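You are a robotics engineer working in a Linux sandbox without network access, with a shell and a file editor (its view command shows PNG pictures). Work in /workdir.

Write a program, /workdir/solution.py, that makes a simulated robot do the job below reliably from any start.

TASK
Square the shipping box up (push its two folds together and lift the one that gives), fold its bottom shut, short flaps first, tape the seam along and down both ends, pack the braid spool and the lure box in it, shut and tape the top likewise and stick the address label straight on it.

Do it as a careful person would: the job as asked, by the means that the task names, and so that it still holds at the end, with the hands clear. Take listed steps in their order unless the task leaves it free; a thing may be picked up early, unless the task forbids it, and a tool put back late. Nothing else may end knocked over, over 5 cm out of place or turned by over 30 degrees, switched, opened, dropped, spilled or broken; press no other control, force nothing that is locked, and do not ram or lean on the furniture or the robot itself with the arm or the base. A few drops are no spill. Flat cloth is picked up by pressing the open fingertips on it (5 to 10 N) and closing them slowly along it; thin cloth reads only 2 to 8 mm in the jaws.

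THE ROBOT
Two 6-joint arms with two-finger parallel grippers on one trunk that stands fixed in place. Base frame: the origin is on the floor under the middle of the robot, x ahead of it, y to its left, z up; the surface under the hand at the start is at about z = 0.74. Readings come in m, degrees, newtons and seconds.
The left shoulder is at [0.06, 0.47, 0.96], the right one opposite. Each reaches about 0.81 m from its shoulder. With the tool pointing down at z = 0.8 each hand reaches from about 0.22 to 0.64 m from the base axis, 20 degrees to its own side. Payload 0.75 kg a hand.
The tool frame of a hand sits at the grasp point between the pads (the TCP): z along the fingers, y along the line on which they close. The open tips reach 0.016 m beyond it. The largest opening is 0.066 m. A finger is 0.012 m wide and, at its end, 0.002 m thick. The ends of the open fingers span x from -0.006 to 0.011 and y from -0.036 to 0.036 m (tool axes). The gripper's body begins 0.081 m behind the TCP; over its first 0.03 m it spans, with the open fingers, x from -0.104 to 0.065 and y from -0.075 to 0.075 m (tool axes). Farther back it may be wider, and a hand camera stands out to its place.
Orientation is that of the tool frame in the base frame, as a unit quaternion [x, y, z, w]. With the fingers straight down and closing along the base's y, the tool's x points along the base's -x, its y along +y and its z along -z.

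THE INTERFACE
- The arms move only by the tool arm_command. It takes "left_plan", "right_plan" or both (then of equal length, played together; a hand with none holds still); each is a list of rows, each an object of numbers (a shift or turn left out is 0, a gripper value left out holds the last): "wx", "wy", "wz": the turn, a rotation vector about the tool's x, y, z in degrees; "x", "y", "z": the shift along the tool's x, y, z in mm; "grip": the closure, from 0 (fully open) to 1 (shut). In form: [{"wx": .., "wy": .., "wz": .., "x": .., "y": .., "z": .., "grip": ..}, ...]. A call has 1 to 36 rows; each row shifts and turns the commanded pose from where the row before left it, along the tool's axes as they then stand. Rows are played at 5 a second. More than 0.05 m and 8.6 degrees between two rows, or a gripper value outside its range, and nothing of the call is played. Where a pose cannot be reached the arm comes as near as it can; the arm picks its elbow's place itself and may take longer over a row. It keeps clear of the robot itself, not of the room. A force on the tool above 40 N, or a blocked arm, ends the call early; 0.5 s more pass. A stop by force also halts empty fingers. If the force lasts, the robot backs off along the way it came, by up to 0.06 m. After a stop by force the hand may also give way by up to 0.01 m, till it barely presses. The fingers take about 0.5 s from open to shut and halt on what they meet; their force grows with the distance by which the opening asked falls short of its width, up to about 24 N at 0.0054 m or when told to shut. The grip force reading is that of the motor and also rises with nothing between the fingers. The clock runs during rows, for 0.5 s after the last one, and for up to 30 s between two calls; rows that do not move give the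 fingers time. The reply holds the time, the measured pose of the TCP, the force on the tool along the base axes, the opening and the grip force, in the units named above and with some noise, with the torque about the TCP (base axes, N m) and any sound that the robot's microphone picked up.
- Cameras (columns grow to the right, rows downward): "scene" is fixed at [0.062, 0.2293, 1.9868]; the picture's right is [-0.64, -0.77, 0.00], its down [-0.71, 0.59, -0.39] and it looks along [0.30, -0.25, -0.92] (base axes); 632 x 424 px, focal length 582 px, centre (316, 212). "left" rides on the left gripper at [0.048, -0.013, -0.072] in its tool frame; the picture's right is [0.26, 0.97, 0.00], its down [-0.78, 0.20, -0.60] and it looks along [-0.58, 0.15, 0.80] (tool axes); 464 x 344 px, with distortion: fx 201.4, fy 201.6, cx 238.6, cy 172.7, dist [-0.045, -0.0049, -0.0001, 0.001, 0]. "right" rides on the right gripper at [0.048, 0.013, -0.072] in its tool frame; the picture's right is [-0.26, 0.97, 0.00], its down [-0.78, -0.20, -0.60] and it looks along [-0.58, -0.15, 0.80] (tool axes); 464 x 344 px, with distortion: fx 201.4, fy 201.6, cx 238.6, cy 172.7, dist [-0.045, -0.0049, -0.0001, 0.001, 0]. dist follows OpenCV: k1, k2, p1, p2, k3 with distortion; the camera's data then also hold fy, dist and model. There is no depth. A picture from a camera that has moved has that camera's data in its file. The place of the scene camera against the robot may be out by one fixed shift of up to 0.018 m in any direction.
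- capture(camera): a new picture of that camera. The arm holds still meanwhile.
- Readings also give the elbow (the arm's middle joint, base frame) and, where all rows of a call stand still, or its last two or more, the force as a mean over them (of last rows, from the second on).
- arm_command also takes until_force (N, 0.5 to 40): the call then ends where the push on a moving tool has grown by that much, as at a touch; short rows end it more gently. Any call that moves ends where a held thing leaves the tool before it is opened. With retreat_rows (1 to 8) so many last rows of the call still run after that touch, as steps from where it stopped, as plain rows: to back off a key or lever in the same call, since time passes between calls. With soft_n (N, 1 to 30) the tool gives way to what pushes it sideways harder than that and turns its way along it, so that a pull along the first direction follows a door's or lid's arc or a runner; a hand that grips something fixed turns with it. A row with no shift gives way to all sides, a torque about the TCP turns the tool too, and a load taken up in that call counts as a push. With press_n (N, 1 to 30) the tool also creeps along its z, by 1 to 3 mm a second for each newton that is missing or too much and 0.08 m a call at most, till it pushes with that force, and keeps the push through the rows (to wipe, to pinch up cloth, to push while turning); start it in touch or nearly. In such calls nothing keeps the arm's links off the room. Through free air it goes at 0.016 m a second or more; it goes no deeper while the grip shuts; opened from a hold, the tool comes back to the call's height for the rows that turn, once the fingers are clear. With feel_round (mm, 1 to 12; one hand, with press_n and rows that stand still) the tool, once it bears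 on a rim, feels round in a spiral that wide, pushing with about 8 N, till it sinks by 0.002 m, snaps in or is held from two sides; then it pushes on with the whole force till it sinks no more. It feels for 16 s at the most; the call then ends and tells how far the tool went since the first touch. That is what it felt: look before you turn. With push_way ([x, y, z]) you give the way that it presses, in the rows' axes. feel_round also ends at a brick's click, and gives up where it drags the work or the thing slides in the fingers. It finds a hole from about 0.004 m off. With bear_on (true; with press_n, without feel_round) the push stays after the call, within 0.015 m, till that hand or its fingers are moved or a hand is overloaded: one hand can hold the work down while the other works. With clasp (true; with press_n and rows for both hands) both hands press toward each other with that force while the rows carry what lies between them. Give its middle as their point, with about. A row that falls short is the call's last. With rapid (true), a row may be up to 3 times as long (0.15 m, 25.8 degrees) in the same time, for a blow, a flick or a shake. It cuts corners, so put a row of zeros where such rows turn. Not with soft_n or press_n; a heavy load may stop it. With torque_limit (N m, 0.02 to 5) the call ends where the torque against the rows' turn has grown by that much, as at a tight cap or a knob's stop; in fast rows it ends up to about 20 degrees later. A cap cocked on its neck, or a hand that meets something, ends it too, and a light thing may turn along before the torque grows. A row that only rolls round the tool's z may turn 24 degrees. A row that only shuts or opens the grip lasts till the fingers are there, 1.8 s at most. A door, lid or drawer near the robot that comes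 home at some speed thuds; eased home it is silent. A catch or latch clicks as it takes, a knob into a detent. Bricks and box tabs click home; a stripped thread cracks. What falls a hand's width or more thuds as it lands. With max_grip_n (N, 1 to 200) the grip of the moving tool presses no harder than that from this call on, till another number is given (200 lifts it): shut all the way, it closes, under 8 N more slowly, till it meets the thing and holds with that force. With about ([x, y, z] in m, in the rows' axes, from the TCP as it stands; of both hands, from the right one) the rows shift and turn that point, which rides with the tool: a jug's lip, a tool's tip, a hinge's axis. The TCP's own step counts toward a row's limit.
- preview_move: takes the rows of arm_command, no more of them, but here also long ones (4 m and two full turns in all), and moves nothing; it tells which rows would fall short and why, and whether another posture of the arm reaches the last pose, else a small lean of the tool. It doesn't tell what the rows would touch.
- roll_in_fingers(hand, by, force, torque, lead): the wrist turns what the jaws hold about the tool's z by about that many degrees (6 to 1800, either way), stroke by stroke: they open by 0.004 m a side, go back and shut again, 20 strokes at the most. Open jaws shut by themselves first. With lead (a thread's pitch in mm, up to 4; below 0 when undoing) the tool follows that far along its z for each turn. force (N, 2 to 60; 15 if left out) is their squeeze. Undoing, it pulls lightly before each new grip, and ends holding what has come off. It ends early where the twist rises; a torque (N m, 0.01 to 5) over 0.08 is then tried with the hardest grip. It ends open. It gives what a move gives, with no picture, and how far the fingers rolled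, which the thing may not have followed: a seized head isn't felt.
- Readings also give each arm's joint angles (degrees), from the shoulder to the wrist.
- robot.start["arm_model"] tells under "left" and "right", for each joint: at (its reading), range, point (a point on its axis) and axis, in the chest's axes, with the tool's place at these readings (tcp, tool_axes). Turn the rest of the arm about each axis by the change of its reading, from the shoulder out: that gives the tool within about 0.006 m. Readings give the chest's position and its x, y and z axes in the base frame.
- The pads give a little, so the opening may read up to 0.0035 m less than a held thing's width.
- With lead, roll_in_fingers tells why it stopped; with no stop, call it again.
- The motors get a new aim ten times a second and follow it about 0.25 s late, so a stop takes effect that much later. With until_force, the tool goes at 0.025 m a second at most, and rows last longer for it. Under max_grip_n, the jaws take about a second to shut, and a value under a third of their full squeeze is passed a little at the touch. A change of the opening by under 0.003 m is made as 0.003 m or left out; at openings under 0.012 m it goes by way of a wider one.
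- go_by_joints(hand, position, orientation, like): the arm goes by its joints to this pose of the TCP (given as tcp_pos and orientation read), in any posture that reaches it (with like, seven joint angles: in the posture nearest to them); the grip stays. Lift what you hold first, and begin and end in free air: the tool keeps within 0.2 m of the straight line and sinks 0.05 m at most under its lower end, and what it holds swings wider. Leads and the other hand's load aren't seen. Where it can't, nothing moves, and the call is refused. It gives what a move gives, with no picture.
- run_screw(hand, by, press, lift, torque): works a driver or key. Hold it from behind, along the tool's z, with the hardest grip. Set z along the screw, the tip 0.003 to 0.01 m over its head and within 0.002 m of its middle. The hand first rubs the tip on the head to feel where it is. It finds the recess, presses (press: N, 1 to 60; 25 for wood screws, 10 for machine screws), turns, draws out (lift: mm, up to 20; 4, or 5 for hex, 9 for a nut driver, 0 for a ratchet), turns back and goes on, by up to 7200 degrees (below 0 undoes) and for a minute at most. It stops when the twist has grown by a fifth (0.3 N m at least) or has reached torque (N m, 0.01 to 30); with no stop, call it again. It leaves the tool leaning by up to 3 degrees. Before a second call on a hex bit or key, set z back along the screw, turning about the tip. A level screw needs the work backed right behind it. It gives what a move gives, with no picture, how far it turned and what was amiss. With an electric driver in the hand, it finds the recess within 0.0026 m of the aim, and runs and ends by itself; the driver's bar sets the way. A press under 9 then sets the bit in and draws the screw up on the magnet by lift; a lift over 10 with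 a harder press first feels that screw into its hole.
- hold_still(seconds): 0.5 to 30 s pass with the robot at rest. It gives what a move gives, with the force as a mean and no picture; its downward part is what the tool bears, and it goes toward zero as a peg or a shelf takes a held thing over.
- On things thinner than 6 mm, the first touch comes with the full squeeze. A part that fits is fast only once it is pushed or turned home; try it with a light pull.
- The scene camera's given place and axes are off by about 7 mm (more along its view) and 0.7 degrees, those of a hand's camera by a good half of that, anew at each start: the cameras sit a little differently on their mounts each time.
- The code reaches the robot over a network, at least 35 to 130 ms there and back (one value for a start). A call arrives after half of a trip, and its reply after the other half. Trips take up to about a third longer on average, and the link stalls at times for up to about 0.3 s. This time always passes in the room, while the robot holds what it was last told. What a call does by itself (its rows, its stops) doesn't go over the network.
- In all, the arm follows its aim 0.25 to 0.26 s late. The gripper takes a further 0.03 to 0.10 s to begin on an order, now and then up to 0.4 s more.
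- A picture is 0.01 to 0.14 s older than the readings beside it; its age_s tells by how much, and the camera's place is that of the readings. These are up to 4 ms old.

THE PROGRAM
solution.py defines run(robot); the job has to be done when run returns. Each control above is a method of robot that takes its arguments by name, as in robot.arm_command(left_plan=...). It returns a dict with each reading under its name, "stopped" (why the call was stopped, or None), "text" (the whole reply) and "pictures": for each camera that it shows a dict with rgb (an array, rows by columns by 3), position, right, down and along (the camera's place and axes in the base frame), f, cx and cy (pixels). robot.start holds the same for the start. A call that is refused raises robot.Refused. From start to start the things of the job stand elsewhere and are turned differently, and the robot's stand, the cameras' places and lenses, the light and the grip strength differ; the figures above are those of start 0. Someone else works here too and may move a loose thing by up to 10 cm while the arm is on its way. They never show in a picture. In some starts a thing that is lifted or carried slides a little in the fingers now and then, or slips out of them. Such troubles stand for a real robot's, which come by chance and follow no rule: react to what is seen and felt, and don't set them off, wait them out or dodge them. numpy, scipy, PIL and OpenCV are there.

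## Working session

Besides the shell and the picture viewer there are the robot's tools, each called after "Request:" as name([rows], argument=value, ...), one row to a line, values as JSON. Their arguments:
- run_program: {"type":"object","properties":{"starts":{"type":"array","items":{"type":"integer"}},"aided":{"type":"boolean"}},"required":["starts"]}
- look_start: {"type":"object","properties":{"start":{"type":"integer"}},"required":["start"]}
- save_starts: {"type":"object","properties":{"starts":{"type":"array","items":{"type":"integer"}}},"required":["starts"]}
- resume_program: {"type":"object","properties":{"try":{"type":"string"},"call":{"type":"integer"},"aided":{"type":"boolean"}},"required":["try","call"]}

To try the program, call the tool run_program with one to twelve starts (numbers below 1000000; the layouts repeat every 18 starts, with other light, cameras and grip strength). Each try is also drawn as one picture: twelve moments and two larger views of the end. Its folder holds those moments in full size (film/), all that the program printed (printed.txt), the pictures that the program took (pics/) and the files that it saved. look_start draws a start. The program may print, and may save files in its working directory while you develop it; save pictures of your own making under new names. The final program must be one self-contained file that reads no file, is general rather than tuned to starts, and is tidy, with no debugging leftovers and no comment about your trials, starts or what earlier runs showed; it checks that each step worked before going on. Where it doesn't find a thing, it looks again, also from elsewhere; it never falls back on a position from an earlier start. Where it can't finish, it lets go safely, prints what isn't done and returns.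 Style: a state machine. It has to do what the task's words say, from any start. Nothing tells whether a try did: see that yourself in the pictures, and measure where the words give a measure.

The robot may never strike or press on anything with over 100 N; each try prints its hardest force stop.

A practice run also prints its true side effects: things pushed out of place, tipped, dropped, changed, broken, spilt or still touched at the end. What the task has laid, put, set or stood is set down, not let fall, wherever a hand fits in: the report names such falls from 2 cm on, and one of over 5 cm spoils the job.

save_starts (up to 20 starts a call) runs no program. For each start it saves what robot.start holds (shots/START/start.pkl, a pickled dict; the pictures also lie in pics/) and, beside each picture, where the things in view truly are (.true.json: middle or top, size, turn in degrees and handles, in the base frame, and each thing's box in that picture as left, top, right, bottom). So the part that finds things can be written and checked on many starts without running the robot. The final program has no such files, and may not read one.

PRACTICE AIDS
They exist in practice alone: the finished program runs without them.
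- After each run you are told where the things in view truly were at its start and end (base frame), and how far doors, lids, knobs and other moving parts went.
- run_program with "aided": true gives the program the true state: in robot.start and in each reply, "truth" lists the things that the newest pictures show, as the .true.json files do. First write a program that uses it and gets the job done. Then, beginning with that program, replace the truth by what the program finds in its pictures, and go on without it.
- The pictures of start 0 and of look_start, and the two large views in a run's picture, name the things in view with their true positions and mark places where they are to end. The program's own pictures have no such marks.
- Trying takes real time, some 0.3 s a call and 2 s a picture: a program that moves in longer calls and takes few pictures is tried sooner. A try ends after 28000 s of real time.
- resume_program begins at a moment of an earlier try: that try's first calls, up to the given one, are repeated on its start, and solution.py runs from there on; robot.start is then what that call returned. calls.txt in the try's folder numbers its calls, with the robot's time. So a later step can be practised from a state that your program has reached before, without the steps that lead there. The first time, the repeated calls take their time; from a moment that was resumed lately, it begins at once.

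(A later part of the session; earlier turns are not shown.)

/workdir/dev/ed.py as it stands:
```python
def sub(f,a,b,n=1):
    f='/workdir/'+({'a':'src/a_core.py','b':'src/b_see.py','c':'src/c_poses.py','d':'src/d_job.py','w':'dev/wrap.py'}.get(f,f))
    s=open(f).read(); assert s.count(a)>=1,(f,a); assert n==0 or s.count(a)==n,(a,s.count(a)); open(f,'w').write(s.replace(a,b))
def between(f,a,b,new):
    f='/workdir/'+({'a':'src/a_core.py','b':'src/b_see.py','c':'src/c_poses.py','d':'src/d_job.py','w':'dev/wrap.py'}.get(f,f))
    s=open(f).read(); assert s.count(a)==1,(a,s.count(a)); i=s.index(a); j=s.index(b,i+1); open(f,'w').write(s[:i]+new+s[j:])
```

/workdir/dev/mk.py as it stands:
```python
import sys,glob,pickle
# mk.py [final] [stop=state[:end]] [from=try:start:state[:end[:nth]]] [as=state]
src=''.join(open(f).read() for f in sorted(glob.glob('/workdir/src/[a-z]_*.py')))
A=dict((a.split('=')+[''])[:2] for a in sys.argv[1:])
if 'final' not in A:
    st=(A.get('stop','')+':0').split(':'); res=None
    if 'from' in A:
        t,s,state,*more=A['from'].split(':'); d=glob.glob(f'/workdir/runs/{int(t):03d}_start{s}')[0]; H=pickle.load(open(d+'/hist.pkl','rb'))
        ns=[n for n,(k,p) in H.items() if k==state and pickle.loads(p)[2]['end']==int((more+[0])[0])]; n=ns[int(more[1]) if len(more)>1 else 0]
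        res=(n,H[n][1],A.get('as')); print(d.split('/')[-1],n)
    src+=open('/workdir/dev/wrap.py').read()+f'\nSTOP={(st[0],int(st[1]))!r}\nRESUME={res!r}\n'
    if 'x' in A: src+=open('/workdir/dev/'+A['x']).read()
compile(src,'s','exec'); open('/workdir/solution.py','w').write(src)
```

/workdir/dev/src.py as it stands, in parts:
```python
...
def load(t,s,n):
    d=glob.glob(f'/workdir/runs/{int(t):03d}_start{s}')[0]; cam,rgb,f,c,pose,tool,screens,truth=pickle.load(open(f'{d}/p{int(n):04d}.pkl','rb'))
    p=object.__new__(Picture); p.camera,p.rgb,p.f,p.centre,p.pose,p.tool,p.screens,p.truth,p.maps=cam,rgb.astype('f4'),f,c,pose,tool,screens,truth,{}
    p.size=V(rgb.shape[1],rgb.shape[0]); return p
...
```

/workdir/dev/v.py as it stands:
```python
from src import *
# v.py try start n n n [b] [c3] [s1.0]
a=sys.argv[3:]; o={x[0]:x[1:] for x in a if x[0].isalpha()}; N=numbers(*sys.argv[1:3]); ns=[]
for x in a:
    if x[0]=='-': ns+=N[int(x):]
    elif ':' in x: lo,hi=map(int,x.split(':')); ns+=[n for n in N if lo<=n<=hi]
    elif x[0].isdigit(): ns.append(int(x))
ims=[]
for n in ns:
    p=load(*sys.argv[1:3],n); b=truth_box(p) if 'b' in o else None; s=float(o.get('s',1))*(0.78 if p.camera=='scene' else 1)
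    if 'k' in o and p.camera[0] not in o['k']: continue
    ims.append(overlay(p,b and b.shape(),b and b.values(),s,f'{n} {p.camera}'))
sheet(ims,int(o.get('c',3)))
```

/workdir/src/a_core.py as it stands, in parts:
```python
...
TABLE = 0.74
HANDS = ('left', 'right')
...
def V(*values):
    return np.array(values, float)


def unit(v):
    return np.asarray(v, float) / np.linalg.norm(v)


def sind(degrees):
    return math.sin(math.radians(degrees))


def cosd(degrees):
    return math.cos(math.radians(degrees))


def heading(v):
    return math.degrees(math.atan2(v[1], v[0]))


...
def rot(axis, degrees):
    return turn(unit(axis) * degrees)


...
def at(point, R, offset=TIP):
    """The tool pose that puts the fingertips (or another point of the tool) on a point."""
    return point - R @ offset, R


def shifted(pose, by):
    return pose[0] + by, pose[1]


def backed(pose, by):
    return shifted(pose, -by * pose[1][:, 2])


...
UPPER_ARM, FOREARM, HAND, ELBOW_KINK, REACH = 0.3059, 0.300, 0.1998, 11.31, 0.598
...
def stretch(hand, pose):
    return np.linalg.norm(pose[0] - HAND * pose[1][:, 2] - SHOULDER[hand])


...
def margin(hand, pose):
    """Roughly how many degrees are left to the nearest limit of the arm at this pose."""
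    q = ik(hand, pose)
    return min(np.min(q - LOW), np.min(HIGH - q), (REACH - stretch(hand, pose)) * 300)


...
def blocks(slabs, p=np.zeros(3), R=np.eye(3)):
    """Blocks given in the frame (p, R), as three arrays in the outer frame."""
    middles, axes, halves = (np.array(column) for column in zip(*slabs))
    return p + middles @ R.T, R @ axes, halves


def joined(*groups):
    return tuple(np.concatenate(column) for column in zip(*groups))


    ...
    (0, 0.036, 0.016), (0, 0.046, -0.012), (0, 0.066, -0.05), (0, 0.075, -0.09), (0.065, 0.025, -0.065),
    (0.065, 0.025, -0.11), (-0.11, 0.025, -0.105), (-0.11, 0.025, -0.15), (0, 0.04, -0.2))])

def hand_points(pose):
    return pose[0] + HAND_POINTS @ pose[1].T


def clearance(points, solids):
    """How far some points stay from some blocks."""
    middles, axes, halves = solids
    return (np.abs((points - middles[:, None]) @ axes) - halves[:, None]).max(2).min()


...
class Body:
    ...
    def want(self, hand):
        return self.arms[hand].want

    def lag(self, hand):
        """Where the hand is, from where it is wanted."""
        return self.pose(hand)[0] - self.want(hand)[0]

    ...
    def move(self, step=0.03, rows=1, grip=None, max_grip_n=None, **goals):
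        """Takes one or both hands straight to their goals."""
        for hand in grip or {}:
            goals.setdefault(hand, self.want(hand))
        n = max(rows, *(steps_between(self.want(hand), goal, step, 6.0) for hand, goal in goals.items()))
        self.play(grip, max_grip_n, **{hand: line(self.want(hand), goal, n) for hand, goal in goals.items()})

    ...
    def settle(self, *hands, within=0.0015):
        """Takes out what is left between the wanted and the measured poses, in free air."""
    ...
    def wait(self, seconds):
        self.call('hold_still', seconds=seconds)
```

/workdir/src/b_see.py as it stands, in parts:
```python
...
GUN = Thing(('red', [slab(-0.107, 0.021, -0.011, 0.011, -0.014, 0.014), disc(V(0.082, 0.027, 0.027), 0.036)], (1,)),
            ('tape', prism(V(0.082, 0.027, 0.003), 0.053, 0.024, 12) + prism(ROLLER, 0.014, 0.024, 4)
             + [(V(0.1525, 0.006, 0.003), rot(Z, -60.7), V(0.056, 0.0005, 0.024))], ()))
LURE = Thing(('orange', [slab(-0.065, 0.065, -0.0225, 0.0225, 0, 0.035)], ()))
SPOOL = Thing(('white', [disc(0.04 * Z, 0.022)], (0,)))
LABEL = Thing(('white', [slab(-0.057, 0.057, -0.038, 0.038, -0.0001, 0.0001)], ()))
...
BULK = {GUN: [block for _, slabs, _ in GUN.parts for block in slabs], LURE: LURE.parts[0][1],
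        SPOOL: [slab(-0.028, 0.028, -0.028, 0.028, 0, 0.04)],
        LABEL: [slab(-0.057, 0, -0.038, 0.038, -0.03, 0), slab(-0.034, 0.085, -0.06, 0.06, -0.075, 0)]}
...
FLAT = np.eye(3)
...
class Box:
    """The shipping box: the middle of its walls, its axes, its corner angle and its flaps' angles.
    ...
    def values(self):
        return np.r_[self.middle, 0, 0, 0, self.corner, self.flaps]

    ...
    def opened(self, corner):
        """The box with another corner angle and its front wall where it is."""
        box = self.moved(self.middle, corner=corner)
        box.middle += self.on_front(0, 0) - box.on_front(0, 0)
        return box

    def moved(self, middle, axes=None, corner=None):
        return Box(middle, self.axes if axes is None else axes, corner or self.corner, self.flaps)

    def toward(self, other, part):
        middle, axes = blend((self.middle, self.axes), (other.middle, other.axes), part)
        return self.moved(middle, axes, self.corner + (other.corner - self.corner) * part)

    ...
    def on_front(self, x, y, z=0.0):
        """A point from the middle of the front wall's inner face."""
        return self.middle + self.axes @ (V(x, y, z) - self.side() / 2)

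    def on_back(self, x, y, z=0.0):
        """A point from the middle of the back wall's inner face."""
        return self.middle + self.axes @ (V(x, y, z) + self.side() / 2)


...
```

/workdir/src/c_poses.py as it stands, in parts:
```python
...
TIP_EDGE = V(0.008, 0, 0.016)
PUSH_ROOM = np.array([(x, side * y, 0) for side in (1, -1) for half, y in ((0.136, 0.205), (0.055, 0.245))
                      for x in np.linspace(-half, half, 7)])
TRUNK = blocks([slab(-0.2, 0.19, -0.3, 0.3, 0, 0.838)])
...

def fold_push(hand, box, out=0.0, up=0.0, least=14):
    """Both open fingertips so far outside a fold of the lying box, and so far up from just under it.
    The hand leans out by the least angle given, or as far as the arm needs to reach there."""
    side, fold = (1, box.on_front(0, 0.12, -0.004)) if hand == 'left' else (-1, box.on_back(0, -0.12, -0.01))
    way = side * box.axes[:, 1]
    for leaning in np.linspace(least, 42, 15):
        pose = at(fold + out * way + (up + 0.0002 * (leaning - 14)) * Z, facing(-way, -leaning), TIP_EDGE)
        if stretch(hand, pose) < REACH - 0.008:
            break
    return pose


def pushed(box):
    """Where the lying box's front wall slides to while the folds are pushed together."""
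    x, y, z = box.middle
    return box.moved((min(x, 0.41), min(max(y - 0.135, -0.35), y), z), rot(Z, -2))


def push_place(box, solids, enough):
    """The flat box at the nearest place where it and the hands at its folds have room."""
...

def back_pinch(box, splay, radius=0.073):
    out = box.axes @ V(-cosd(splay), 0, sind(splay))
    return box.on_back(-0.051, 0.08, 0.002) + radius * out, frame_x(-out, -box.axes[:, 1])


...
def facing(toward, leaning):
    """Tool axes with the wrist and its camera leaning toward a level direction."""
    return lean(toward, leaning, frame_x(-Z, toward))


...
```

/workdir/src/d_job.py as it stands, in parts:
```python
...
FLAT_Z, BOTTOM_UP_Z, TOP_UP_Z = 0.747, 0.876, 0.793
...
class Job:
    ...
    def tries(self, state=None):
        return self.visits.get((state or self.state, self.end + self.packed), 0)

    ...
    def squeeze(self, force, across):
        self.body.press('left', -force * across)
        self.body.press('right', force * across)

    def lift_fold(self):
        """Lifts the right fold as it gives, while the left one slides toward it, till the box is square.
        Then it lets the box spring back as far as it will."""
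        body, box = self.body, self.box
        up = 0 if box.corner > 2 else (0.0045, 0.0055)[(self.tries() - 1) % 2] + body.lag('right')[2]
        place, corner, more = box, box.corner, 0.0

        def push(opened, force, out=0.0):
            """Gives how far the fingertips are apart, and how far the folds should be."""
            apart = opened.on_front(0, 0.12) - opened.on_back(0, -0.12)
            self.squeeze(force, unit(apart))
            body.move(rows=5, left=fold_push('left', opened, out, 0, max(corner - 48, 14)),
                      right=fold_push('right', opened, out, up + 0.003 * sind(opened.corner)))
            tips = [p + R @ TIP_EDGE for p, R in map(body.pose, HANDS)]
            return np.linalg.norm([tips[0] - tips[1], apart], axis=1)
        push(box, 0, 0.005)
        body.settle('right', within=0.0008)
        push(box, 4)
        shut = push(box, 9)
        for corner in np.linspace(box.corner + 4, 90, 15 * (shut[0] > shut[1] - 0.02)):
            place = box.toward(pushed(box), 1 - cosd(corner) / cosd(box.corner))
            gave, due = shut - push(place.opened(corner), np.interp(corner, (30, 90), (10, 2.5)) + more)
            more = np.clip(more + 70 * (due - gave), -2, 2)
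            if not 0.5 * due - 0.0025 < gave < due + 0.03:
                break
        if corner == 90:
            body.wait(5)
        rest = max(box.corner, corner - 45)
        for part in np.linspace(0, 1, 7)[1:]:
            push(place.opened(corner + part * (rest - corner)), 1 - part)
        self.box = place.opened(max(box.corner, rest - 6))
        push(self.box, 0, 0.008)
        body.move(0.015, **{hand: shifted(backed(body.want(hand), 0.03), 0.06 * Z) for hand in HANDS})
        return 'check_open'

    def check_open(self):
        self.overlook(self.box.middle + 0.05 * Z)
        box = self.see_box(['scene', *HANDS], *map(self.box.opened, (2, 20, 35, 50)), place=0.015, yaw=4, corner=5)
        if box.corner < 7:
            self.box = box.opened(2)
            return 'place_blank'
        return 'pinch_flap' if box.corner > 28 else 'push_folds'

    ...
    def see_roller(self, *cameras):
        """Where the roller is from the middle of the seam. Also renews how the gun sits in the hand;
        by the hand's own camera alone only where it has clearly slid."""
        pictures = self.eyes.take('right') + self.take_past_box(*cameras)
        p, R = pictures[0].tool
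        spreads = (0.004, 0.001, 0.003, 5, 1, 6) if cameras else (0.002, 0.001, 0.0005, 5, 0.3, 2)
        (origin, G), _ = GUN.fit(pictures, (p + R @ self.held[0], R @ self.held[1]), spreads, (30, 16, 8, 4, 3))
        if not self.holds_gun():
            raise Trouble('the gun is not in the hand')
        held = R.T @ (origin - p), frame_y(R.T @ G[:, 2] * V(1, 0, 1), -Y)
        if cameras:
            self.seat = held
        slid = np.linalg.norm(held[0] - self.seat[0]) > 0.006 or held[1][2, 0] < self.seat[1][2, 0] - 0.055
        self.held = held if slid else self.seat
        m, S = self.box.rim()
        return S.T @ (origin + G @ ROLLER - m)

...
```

```bash
cd /workdir/dev && cat > plan.py <<'E'
from src import *
L=pickle.load(open('lay.pkl','rb'))
from multiprocessing import Pool
def one(k):
    d=L[k]; b=d['shipping box']; R=rot(Z,b['yaw']+90); box=Box(V(*b['centre'][:2],FLAT_Z)-0.085*R[:,1],R,2)
    S={}
    g=d['red tape gun']; G=rot(Z,g['yaw'])
    S['lure']=blocks(BULK[LURE],V(*d['lure box']['centre'][:2],TABLE),rot(Z,d['lure box']['yaw']))
    S['spool']=blocks(BULK[SPOOL],V(*d['braid spool']['centre'][:2],TABLE))
    S['label']=blocks(BULK[LABEL],V(*d['address label']['centre']),rot(Z,d['address label']['yaw']+90))
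    S['gun']=blocks(BULK[GUN],V(*g['handles'][0]),G); S['trunk']=TRUNK
    t=time.time(); goal=push_place(box,joined(*S.values()),0.012); t=time.time()-t
    P={'foot':goal.middle+PUSH_ROOM@goal.axes.T,'l':hand_points(fold_push('left',goal,.025)),'r':hand_points(fold_push('right',goal,.025)),'end':hand_points(fold_push('left',pushed(goal),.008,least=42))}
    out=[f'{p}-{s} {1000*clearance(P[p],S[s]):.0f}' for p in P for s in S if clearance(P[p],S[s])<0.012]
    return f"{k}: {np.round(box.middle[:2],3)} {b['yaw']+90:.0f} -> {np.round(goal.middle[:2],3)} {heading(goal.axes[:,0]):.0f} lean {math.degrees(math.acos(-fold_push('left',goal)[1][2,2])):.0f} endreach {1000*(REACH-stretch('left',fold_push('left',pushed(goal),least=42))):.0f} t{t:.1f} "+', '.join(out)
with Pool(6) as p: print('\n'.join(p.map(one,sorted(L))))
E
python3 plan.py; grep -n "^GUN\b" -A6 ../src/b_see.py | head -12
```

```text
0: [ 0.4   -0.175] 0 -> [ 0.44 -0.18] -4 lean 14 endreach 33 t5.7 foot-spool 8, foot-gun 7, l-label 12
1: [ 0.359 -0.092] -17 -> [ 0.4   -0.102] -8 lean 14 endreach 96 t5.0 foot-spool 6, foot-gun 1, l-spool 11, r-gun -1, end-spool 6
2: [ 0.4   -0.175] 0 -> [ 0.4  -0.17] 0 lean 14 endreach 47 t6.0 
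3: [ 0.4   -0.225] 0 -> [ 0.4  -0.22] 0 lean 14 endreach 12 t8.0 
4: [ 0.45  -0.175] 0 -> [ 0.4   -0.075] 4 lean 14 endreach 115 t5.5 
5: [ 0.404 -0.249] 13 -> [ 0.4   -0.184] 8 lean 14 endreach 36 t9.7 foot-spool -7, l-spool -3, end-spool -5
6: [ 0.351 -0.184] 15 -> [ 0.4   -0.209] 4 lean 14 endreach 16 t5.9 
7: [ 0.4   -0.175] 0 -> [ 0.4  -0.17] 0 lean 14 endreach 47 t5.7 
8: [ 0.45  -0.225] 0 -> [ 0.4   -0.235] 0 lean 14 endreach 12 t8.2 foot-spool -2, foot-gun 1, l-spool -1, r-gun 1, end-spool -2
9: [ 0.365 -0.134] 16 -> [ 0.4   -0.084] 8 lean 14 endreach 109 t5.1 r-gun 11, end-spool 10
10: [ 0.392 -0.205] 9 -> [ 0.4   -0.185] 8 lean 14 endreach 35 t6.7 
11: [ 0.45  -0.225] 0 -> [ 0.45 -0.22] 0 lean 14 endreach 6 t7.0 
12: [ 0.42  -0.204] 13 -> [ 0.4   -0.104] 0 lean 14 endreach 95 t5.3 foot-spool 10
13: [ 0.468 -0.217] 6 -> [ 0.42  -0.207] 4 lean 14 endreach 12 t6.0 foot-label 12, foot-gun 10, end-spool 10
14: [ 0.383 -0.191] 2 -> [ 0.4   -0.201] 0 lean 14 endreach 23 t4.8 
15: [ 0.42  -0.131] -9 -> [ 0.44  -0.101] -4 lean 14 endreach 90 t3.7 foot-gun 11
16: [ 0.488 -0.155] 17 -> [ 0.4   -0.135] -4 lean 14 endreach 73 t3.2 foot-gun 11, l-label 10, end-spool 10
17: [ 0.457 -0.204] 7 -> [ 0.41  -0.194] 0 lean 14 endreach 22 t2.5 end-spool 10
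283:GUN = Thing(('red', [slab(-0.107, 0.021, -0.011, 0.011, -0.014, 0.014), disc(V(0.082, 0.027, 0.027), 0.036)], (1,)),
284-            ('tape', prism(V(0.082, 0.027, 0.003), 0.053, 0.024, 12) + prism(ROLLER, 0.014, 0.024, 4)
285-             + [(V(0.1525, 0.006, 0.003), rot(Z, -60.7), V(0.056, 0.0005, 0.024))], ()))
286-LURE = Thing(('orange', [slab(-0.065, 0.065, -0.0225, 0.0225, 0, 0.035)], ()))
287-SPOOL = Thing(('white', [disc(0.04 * Z, 0.022)], (0,)))
288-LABEL = Thing(('white', [slab(-0.057, 0.057, -0.038, 0.038, -0.0001, 0.0001)], ()))
289-
```

```bash
cd /workdir && python3 - <<'E'
import sys; sys.path.insert(0,'dev')
from ed import *
between('c','PUSH_ROOM =','TRUNK =','''PUSH_ROOM = np.array([(x * (0.136 if y < 0.21 else 0.055), side * y, 0) for side in (1, -1)
                      for x in np.linspace(-1, 1, 7) for y in np.linspace(0.085, 0.245, 5)])
''')
E
cd dev; sed -i "s/V(\*g\['handles'\]\[0\]),G)/V(*g['handles'][0])+G@V(.043,0,0),G)/" plan.py; python3 plan.py; grep -h "thing" ../runs/109_start0/log.txt | head -5
```

```text
0: [ 0.4   -0.175] 0 -> [ 0.43  -0.175] -4 lean 14 endreach 36 t7.0 foot-spool 3, foot-gun 1, l-label 7, r-gun 3
1: [ 0.359 -0.092] -17 -> [ 0.4   -0.102] -8 lean 14 endreach 96 t5.3 foot-spool 6, foot-gun 3, l-spool 11, r-gun 6, end-spool 6
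2: [ 0.4   -0.175] 0 -> [ 0.4   -0.165] 4 lean 14 endreach 50 t6.4 end-spool 12
3: [ 0.4   -0.225] 0 -> [ 0.4   -0.215] 4 lean 14 endreach 12 t9.1 
4: [ 0.45  -0.175] 0 -> [ 0.4 -0.2] -4 lean 14 endreach 23 t6.9 foot-spool 10, foot-gun 9, l-spool 11, r-gun 6, end-spool 10
5: [ 0.404 -0.249] 13 -> [ 0.4   -0.184] 8 lean 14 endreach 36 t10.7 foot-spool -7, l-spool -3, end-spool -5
6: [ 0.351 -0.184] 15 -> [ 0.4   -0.214] 8 lean 14 endreach 12 t7.0 
7: [ 0.4   -0.175] 0 -> [ 0.4   -0.165] 4 lean 14 endreach 50 t6.7 
8: [ 0.45  -0.225] 0 -> [ 0.4   -0.235] 0 lean 14 endreach 12 t8.8 foot-spool -2, foot-gun 7, l-spool -1, r-gun 6, end-spool -2
9: [ 0.365 -0.134] 16 -> [ 0.4   -0.089] 8 lean 14 endreach 106 t6.1 end-spool 10
10: [ 0.392 -0.205] 9 -> [ 0.4  -0.18] 0 lean 14 endreach 39 t8.0 
11: [ 0.45  -0.225] 0 -> [ 0.45  -0.215] 4 lean 14 endreach 6 t8.7 
12: [ 0.42  -0.204] 13 -> [ 0.42  -0.219] 8 lean 14 endreach 6 t7.9 foot-spool 6, end-spool 3
13: [ 0.468 -0.217] 6 -> [ 0.4   -0.197] 8 lean 14 endreach 26 t8.1 end-spool 10
14: [ 0.383 -0.191] 2 -> [ 0.4   -0.201] 0 lean 14 endreach 23 t7.3 
15: [ 0.42  -0.131] -9 -> [ 0.4   -0.121] -8 lean 14 endreach 83 t5.1 
16: [ 0.488 -0.155] 17 -> [ 0.4  -0.15] 4 lean 14 endreach 61 t4.4 foot-gun 12
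17: [ 0.457 -0.204] 7 -> [ 0.44  -0.199] 0 lean 14 endreach 18 t3.3 foot-gun 10, end-spool 10
      thing 285 139 740 -87
      thing 352 65 740 0
      thing 513 138 815 0
      thing 363 -515 769 10
      thing 285 139 740 -87
```

```bash
cd /workdir && sed -i 's/side \* y, 0) for side in (1, -1)$/side * y, 0.012) for side in (1, -1)/' src/c_poses.py && grep -n -A1 "^PUSH_ROOM" src/c_poses.py && cd dev && python3 plan.py | grep "^\(0\|1\|4\|5\|8\|12\):"; python3 v.py 109 1 -3 c3 s1
```

```text
9:PUSH_ROOM = np.array([(x * (0.136 if y < 0.21 else 0.055), side * y, 0.012) for side in (1, -1)
10-                      for x in np.linspace(-1, 1, 7) for y in np.linspace(0.085, 0.245, 5)])
0: [ 0.4   -0.175] 0 -> [ 0.43  -0.175] -4 lean 14 endreach 36 t6.4 foot-spool 3, foot-gun 1, l-label 7, r-gun 3
1: [ 0.359 -0.092] -17 -> [ 0.4   -0.102] -8 lean 14 endreach 96 t5.0 foot-spool 6, foot-gun 3, l-spool 11, r-gun 6, end-spool 6
4: [ 0.45  -0.175] 0 -> [ 0.4 -0.2] -4 lean 14 endreach 23 t6.3 foot-spool 10, foot-gun 9, l-spool 11, r-gun 6, end-spool 10
5: [ 0.404 -0.249] 13 -> [ 0.45  -0.174] 8 lean 14 endreach 37 t10.2 foot-spool -6, foot-label 3, l-spool 1, end-spool 5
8: [ 0.45  -0.225] 0 -> [ 0.4   -0.235] 0 lean 14 endreach 12 t8.4 foot-spool -2, foot-gun 7, l-spool -1, r-gun 6, end-spool -2
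12: [ 0.42  -0.204] 13 -> [ 0.42  -0.219] 8 lean 14 endreach 6 t7.9 foot-spool 6, end-spool 3
```

View /workdir/runs/109_start1/film.png

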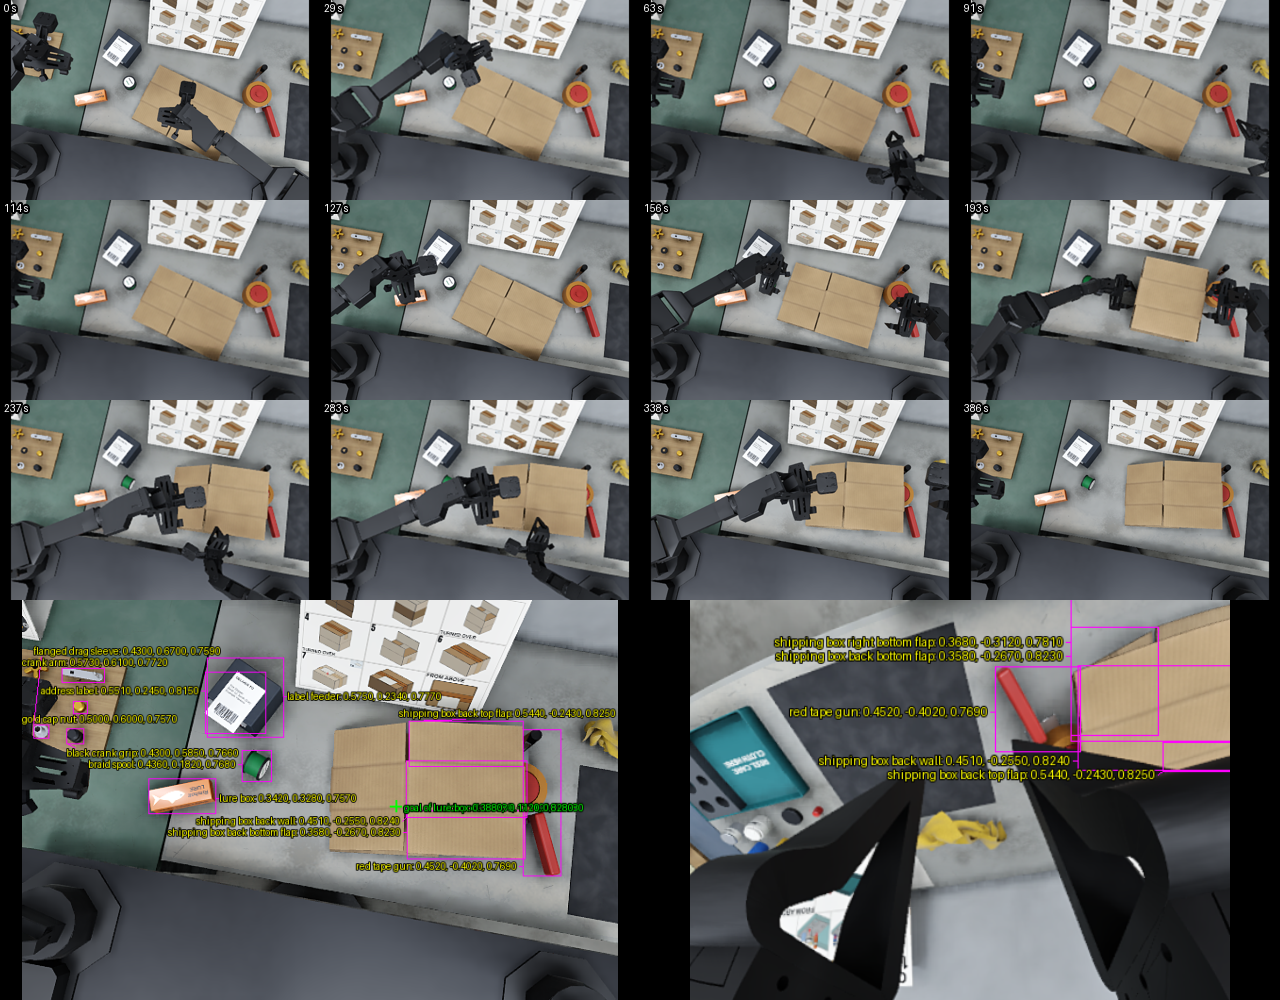

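```bash
cd /workdir && python3 - <<'E'
import sys; sys.path.insert(0,'dev')
from ed import *
between('c','def fold_push(','def back_pinch(','''def fold_push(hand, box, out=0.0, up=0.0):
    """Both open fingertips so far outside a fold of the lying box, and so far up from just under it.
    The hand leans out as far as it must to clear the wall and to reach there."""
    side, fold = (1, box.on_front(0, 0.12, -0.004)) if hand == 'left' else (-1, box.on_back(0, -0.12, -0.01))
    way = side * box.axes[:, 1]
    wall = box.corner - math.degrees(way[2]) if hand == 'left' else 0
    for leaning in np.linspace(max(wall - 48, 14), 42, 15):
        pose = at(fold + out * way + (up + 0.0001 * (leaning - 14)) * Z, facing(-way, -leaning), TIP_EDGE)
        if stretch(hand, pose) < REACH - 0.008:
            break
    return pose


def slid(box, corner):
    """Where the lying box has slid to when its folds are pushed together to a corner angle."""
    x, y, z = box.middle
    square = box.moved((min(x, 0.405), np.clip(-0.32, y - 0.07, y), z), rot(Z, -2))
    return box.toward(square, 1 - cosd(corner) / cosd(box.corner))


def pushed_open(box, corner):
    """The lying box at a corner angle. Near square its left fold is raised, so that the hand there stays above loose things."""
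    level = box.opened(corner)
    tipped = level.moved(level.middle, box.axes @ rot(X, 0.28 * max(corner - 68, 0)))
    tipped.middle += level.on_front(0, -0.12) - tipped.on_front(0, -0.12)
    return tipped


def push_place(box, solids, enough):
    """The flat box at the nearest place where it and the hands at its folds have room."""
    def footprint(one):
        return one.middle + PUSH_ROOM @ one.axes.T

    def room(goal):
        hands = [fold_push(hand, goal, 0.025) for hand in HANDS] + [fold_push('left', pushed_open(slid(goal, 85), 85), 0.008)]
        points = np.vstack([footprint(goal), *map(hand_points, hands)])
        free = min(clearance(points, solids), farthest + enough - footprint(goal)[:, 0].max(), enough)
        upright = -fold_push('left', goal)[1][2, 2]
        return 1000 * free + 100 * upright - 60 * np.linalg.norm(footprint(goal) - footprint(box), axis=1).max()
    farthest = max(0.6, footprint(box)[:, 0].max())
    return max((box.moved((x, box.middle[1] + aside, box.middle[2]), rot(Z, yaw)) for x in np.linspace(0.4, 0.48, 9)
                for aside in np.linspace(-0.1, 0.1, 41) for yaw in range(-8, 13, 4)), key=room)


''')
between('d','    def lift_fold(self):','    def check_open(self):','''    def lift_fold(self):
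        """Lifts the right fold as it gives, while the left one slides toward it, till the box is square.
        Then it lets the box spring back as far as it will."""
        body, box = self.body, self.box
        up = 0 if box.corner > 2 else (0.0045, 0.0055)[(self.tries() - 1) % 2] + body.lag('right')[2]
        reached, more = box.corner, 0.0

        def push(corner, force, out=0.0):
            """Gives how far the fingertips are apart, and how far the folds should be."""
            self.box = pushed_open(slid(box, reached), corner)
            apart = self.box.on_front(0, 0.12) - self.box.on_back(0, -0.12)
            self.squeeze(force, unit(apart))
            body.move(rows=5, left=fold_push('left', self.box, out), right=fold_push('right', self.box, out, up + 0.003 * sind(corner)))
            tips = [p + R @ TIP_EDGE for p, R in map(body.pose, HANDS)]
            return np.linalg.norm([tips[0] - tips[1], apart], axis=1)
        push(reached, 0, 0.005)
        body.settle('right', within=0.0008)
        push(reached, 4)
        shut = push(reached, 9)
        follows = shut[0] > shut[1] - 0.02
        while follows and reached < 94:
            reached = min(reached + (4 if reached < 5 else 6), 94)
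            gave, due = shut - push(reached, np.interp(reached, (30, 90), (10, 3)) + more)
            more = np.clip(more + 70 * (due - gave), -2, 2)
            follows = 0.5 * due - 0.0025 < gave < due + 0.03
        body.wait(5)
        rest = max(box.corner, reached - 45)
        for part in np.linspace(0, 1, 7)[1:]:
            push(reached + part * (rest - reached), 1.5 * (1 - part))
        push(max(box.corner, rest - 6), 0, 0.008)
        body.move(0.015, **{hand: shifted(backed(body.want(hand), 0.03), 0.06 * Z) for hand in HANDS})
        return 'check_open'

''')
sub('d',"slid = np.linalg.norm(held[0] - self.seat[0])","slipped = np.linalg.norm(held[0] - self.seat[0])")
sub('d',"held if slid else","held if slipped else")
sub('a',"(-0.11, 0.025, -0.105), (-0.11, 0.025, -0.15)","(-0.11, 0.025, -0.105), (-0.11, 0.025, -0.15)")
E
cd dev; sed -i "s/fold_push('left',pushed(goal),.008,least=42)/fold_push('left',pushed_open(slid(goal,94),94),.008)/; s/fold_push('left',pushed(goal),least=42)/fold_push('left',pushed_open(slid(goal,94),94))/" plan.py; python3 plan.py
python3 - <<'E'
from src import *
for y in (-0.07,-0.1,-0.15,-0.2,-0.26):
    b=Box((0.4,y,FLAT_Z),FLAT,2); s=slid(b,94)
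    print(y,[round(margin('right',back_pinch(s.opened(c),35))) for c in (30,45)],[round(margin('right',backed(shifted(back_pinch(s.opened(c),35),-.03*Z),.042))) for c in (30,45)],
      'low',[round(1000*(hand_points(fold_push('left',pushed_open(slid(b,c),c)))[6,2]-TABLE)) for c in (50,60,70,80,90,94)],[round(1000*(hand_points(fold_push('left',pushed_open(s,c)))[6,2]-TABLE)) for c in (86,78,70,60)])
E
```

```text
0: [ 0.4   -0.175] 0 -> [ 0.43  -0.175] -4 lean 14 endreach 81 t9.6 foot-spool 3, foot-gun 1, l-label 7, r-gun 3
1: [ 0.359 -0.092] -17 -> [ 0.4   -0.102] -8 lean 14 endreach 135 t8.5 foot-spool 6, foot-gun 3, l-spool 11, r-gun 6
2: [ 0.4   -0.175] 0 -> [ 0.4   -0.165] 4 lean 14 endreach 88 t9.5 
3: [ 0.4   -0.225] 0 -> [ 0.4   -0.215] 4 lean 14 endreach 51 t12.2 
4: [ 0.45  -0.175] 0 -> [ 0.4 -0.2] -4 lean 14 endreach 65 t9.7 foot-spool 10, foot-gun 9, l-spool 11, r-gun 6
5: [ 0.404 -0.249] 13 -> [ 0.4   -0.239] 12 lean 14 endreach 31 t14.7 foot-spool -0, foot-gun -2, l-spool 2, r-gun 4
6: [ 0.351 -0.184] 15 -> [ 0.4   -0.214] 12 lean 14 endreach 50 t9.9 
7: [ 0.4   -0.175] 0 -> [ 0.4   -0.165] 4 lean 14 endreach 88 t10.1 
8: [ 0.45  -0.225] 0 -> [ 0.42  -0.225] 12 lean 14 endreach 39 t12.4 foot-gun 11
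9: [ 0.365 -0.134] 16 -> [ 0.4   -0.089] 12 lean 14 endreach 137 t9.0 
10: [ 0.392 -0.205] 9 -> [ 0.42  -0.185] 12 lean 14 endreach 69 t11.1 foot-gun 11, r-gun 11
11: [ 0.45  -0.225] 0 -> [ 0.45  -0.215] 4 lean 14 endreach 50 t12.3 
12: [ 0.42  -0.204] 13 -> [ 0.42  -0.229] 12 lean 14 endreach 36 t11.3 
13: [ 0.468 -0.217] 6 -> [ 0.4   -0.197] 8 lean 14 endreach 64 t11.6 
14: [ 0.383 -0.191] 2 -> [ 0.4   -0.196] 4 lean 14 endreach 66 t10.3 
15: [ 0.42  -0.131] -9 -> [ 0.4   -0.121] -8 lean 14 endreach 123 t8.6 
16: [ 0.488 -0.155] 17 -> [ 0.4  -0.15] 4 lean 14 endreach 99 t7.6 foot-gun 12
17: [ 0.457 -0.204] 7 -> [ 0.44  -0.194] 0 lean 14 endreach 66 t5.5 
-0.07 [48, 50] [48, 49] low [89, 89, 73, 65, 57, 53] [60, 67, 73, 89]
-0.1 [52, 54] [52, 54] low [89, 89, 73, 65, 57, 53] [60, 67, 73, 89]
-0.15 [42, 49] [41, 48] low [89, 89, 73, 65, 57, 53] [60, 67, 73, 89]
-0.2 [32, 39] [31, 37] low [89, 89, 73, 65, 57, 53] [60, 67, 73, 84]
-0.26 [23, 29] [21, 28] low [84, 74, 69, 65, 57, 53] [60, 55, 45, 42]
```

```bash
cd /workdir && python3 dev/mk.py
```

```text
(no output)
```

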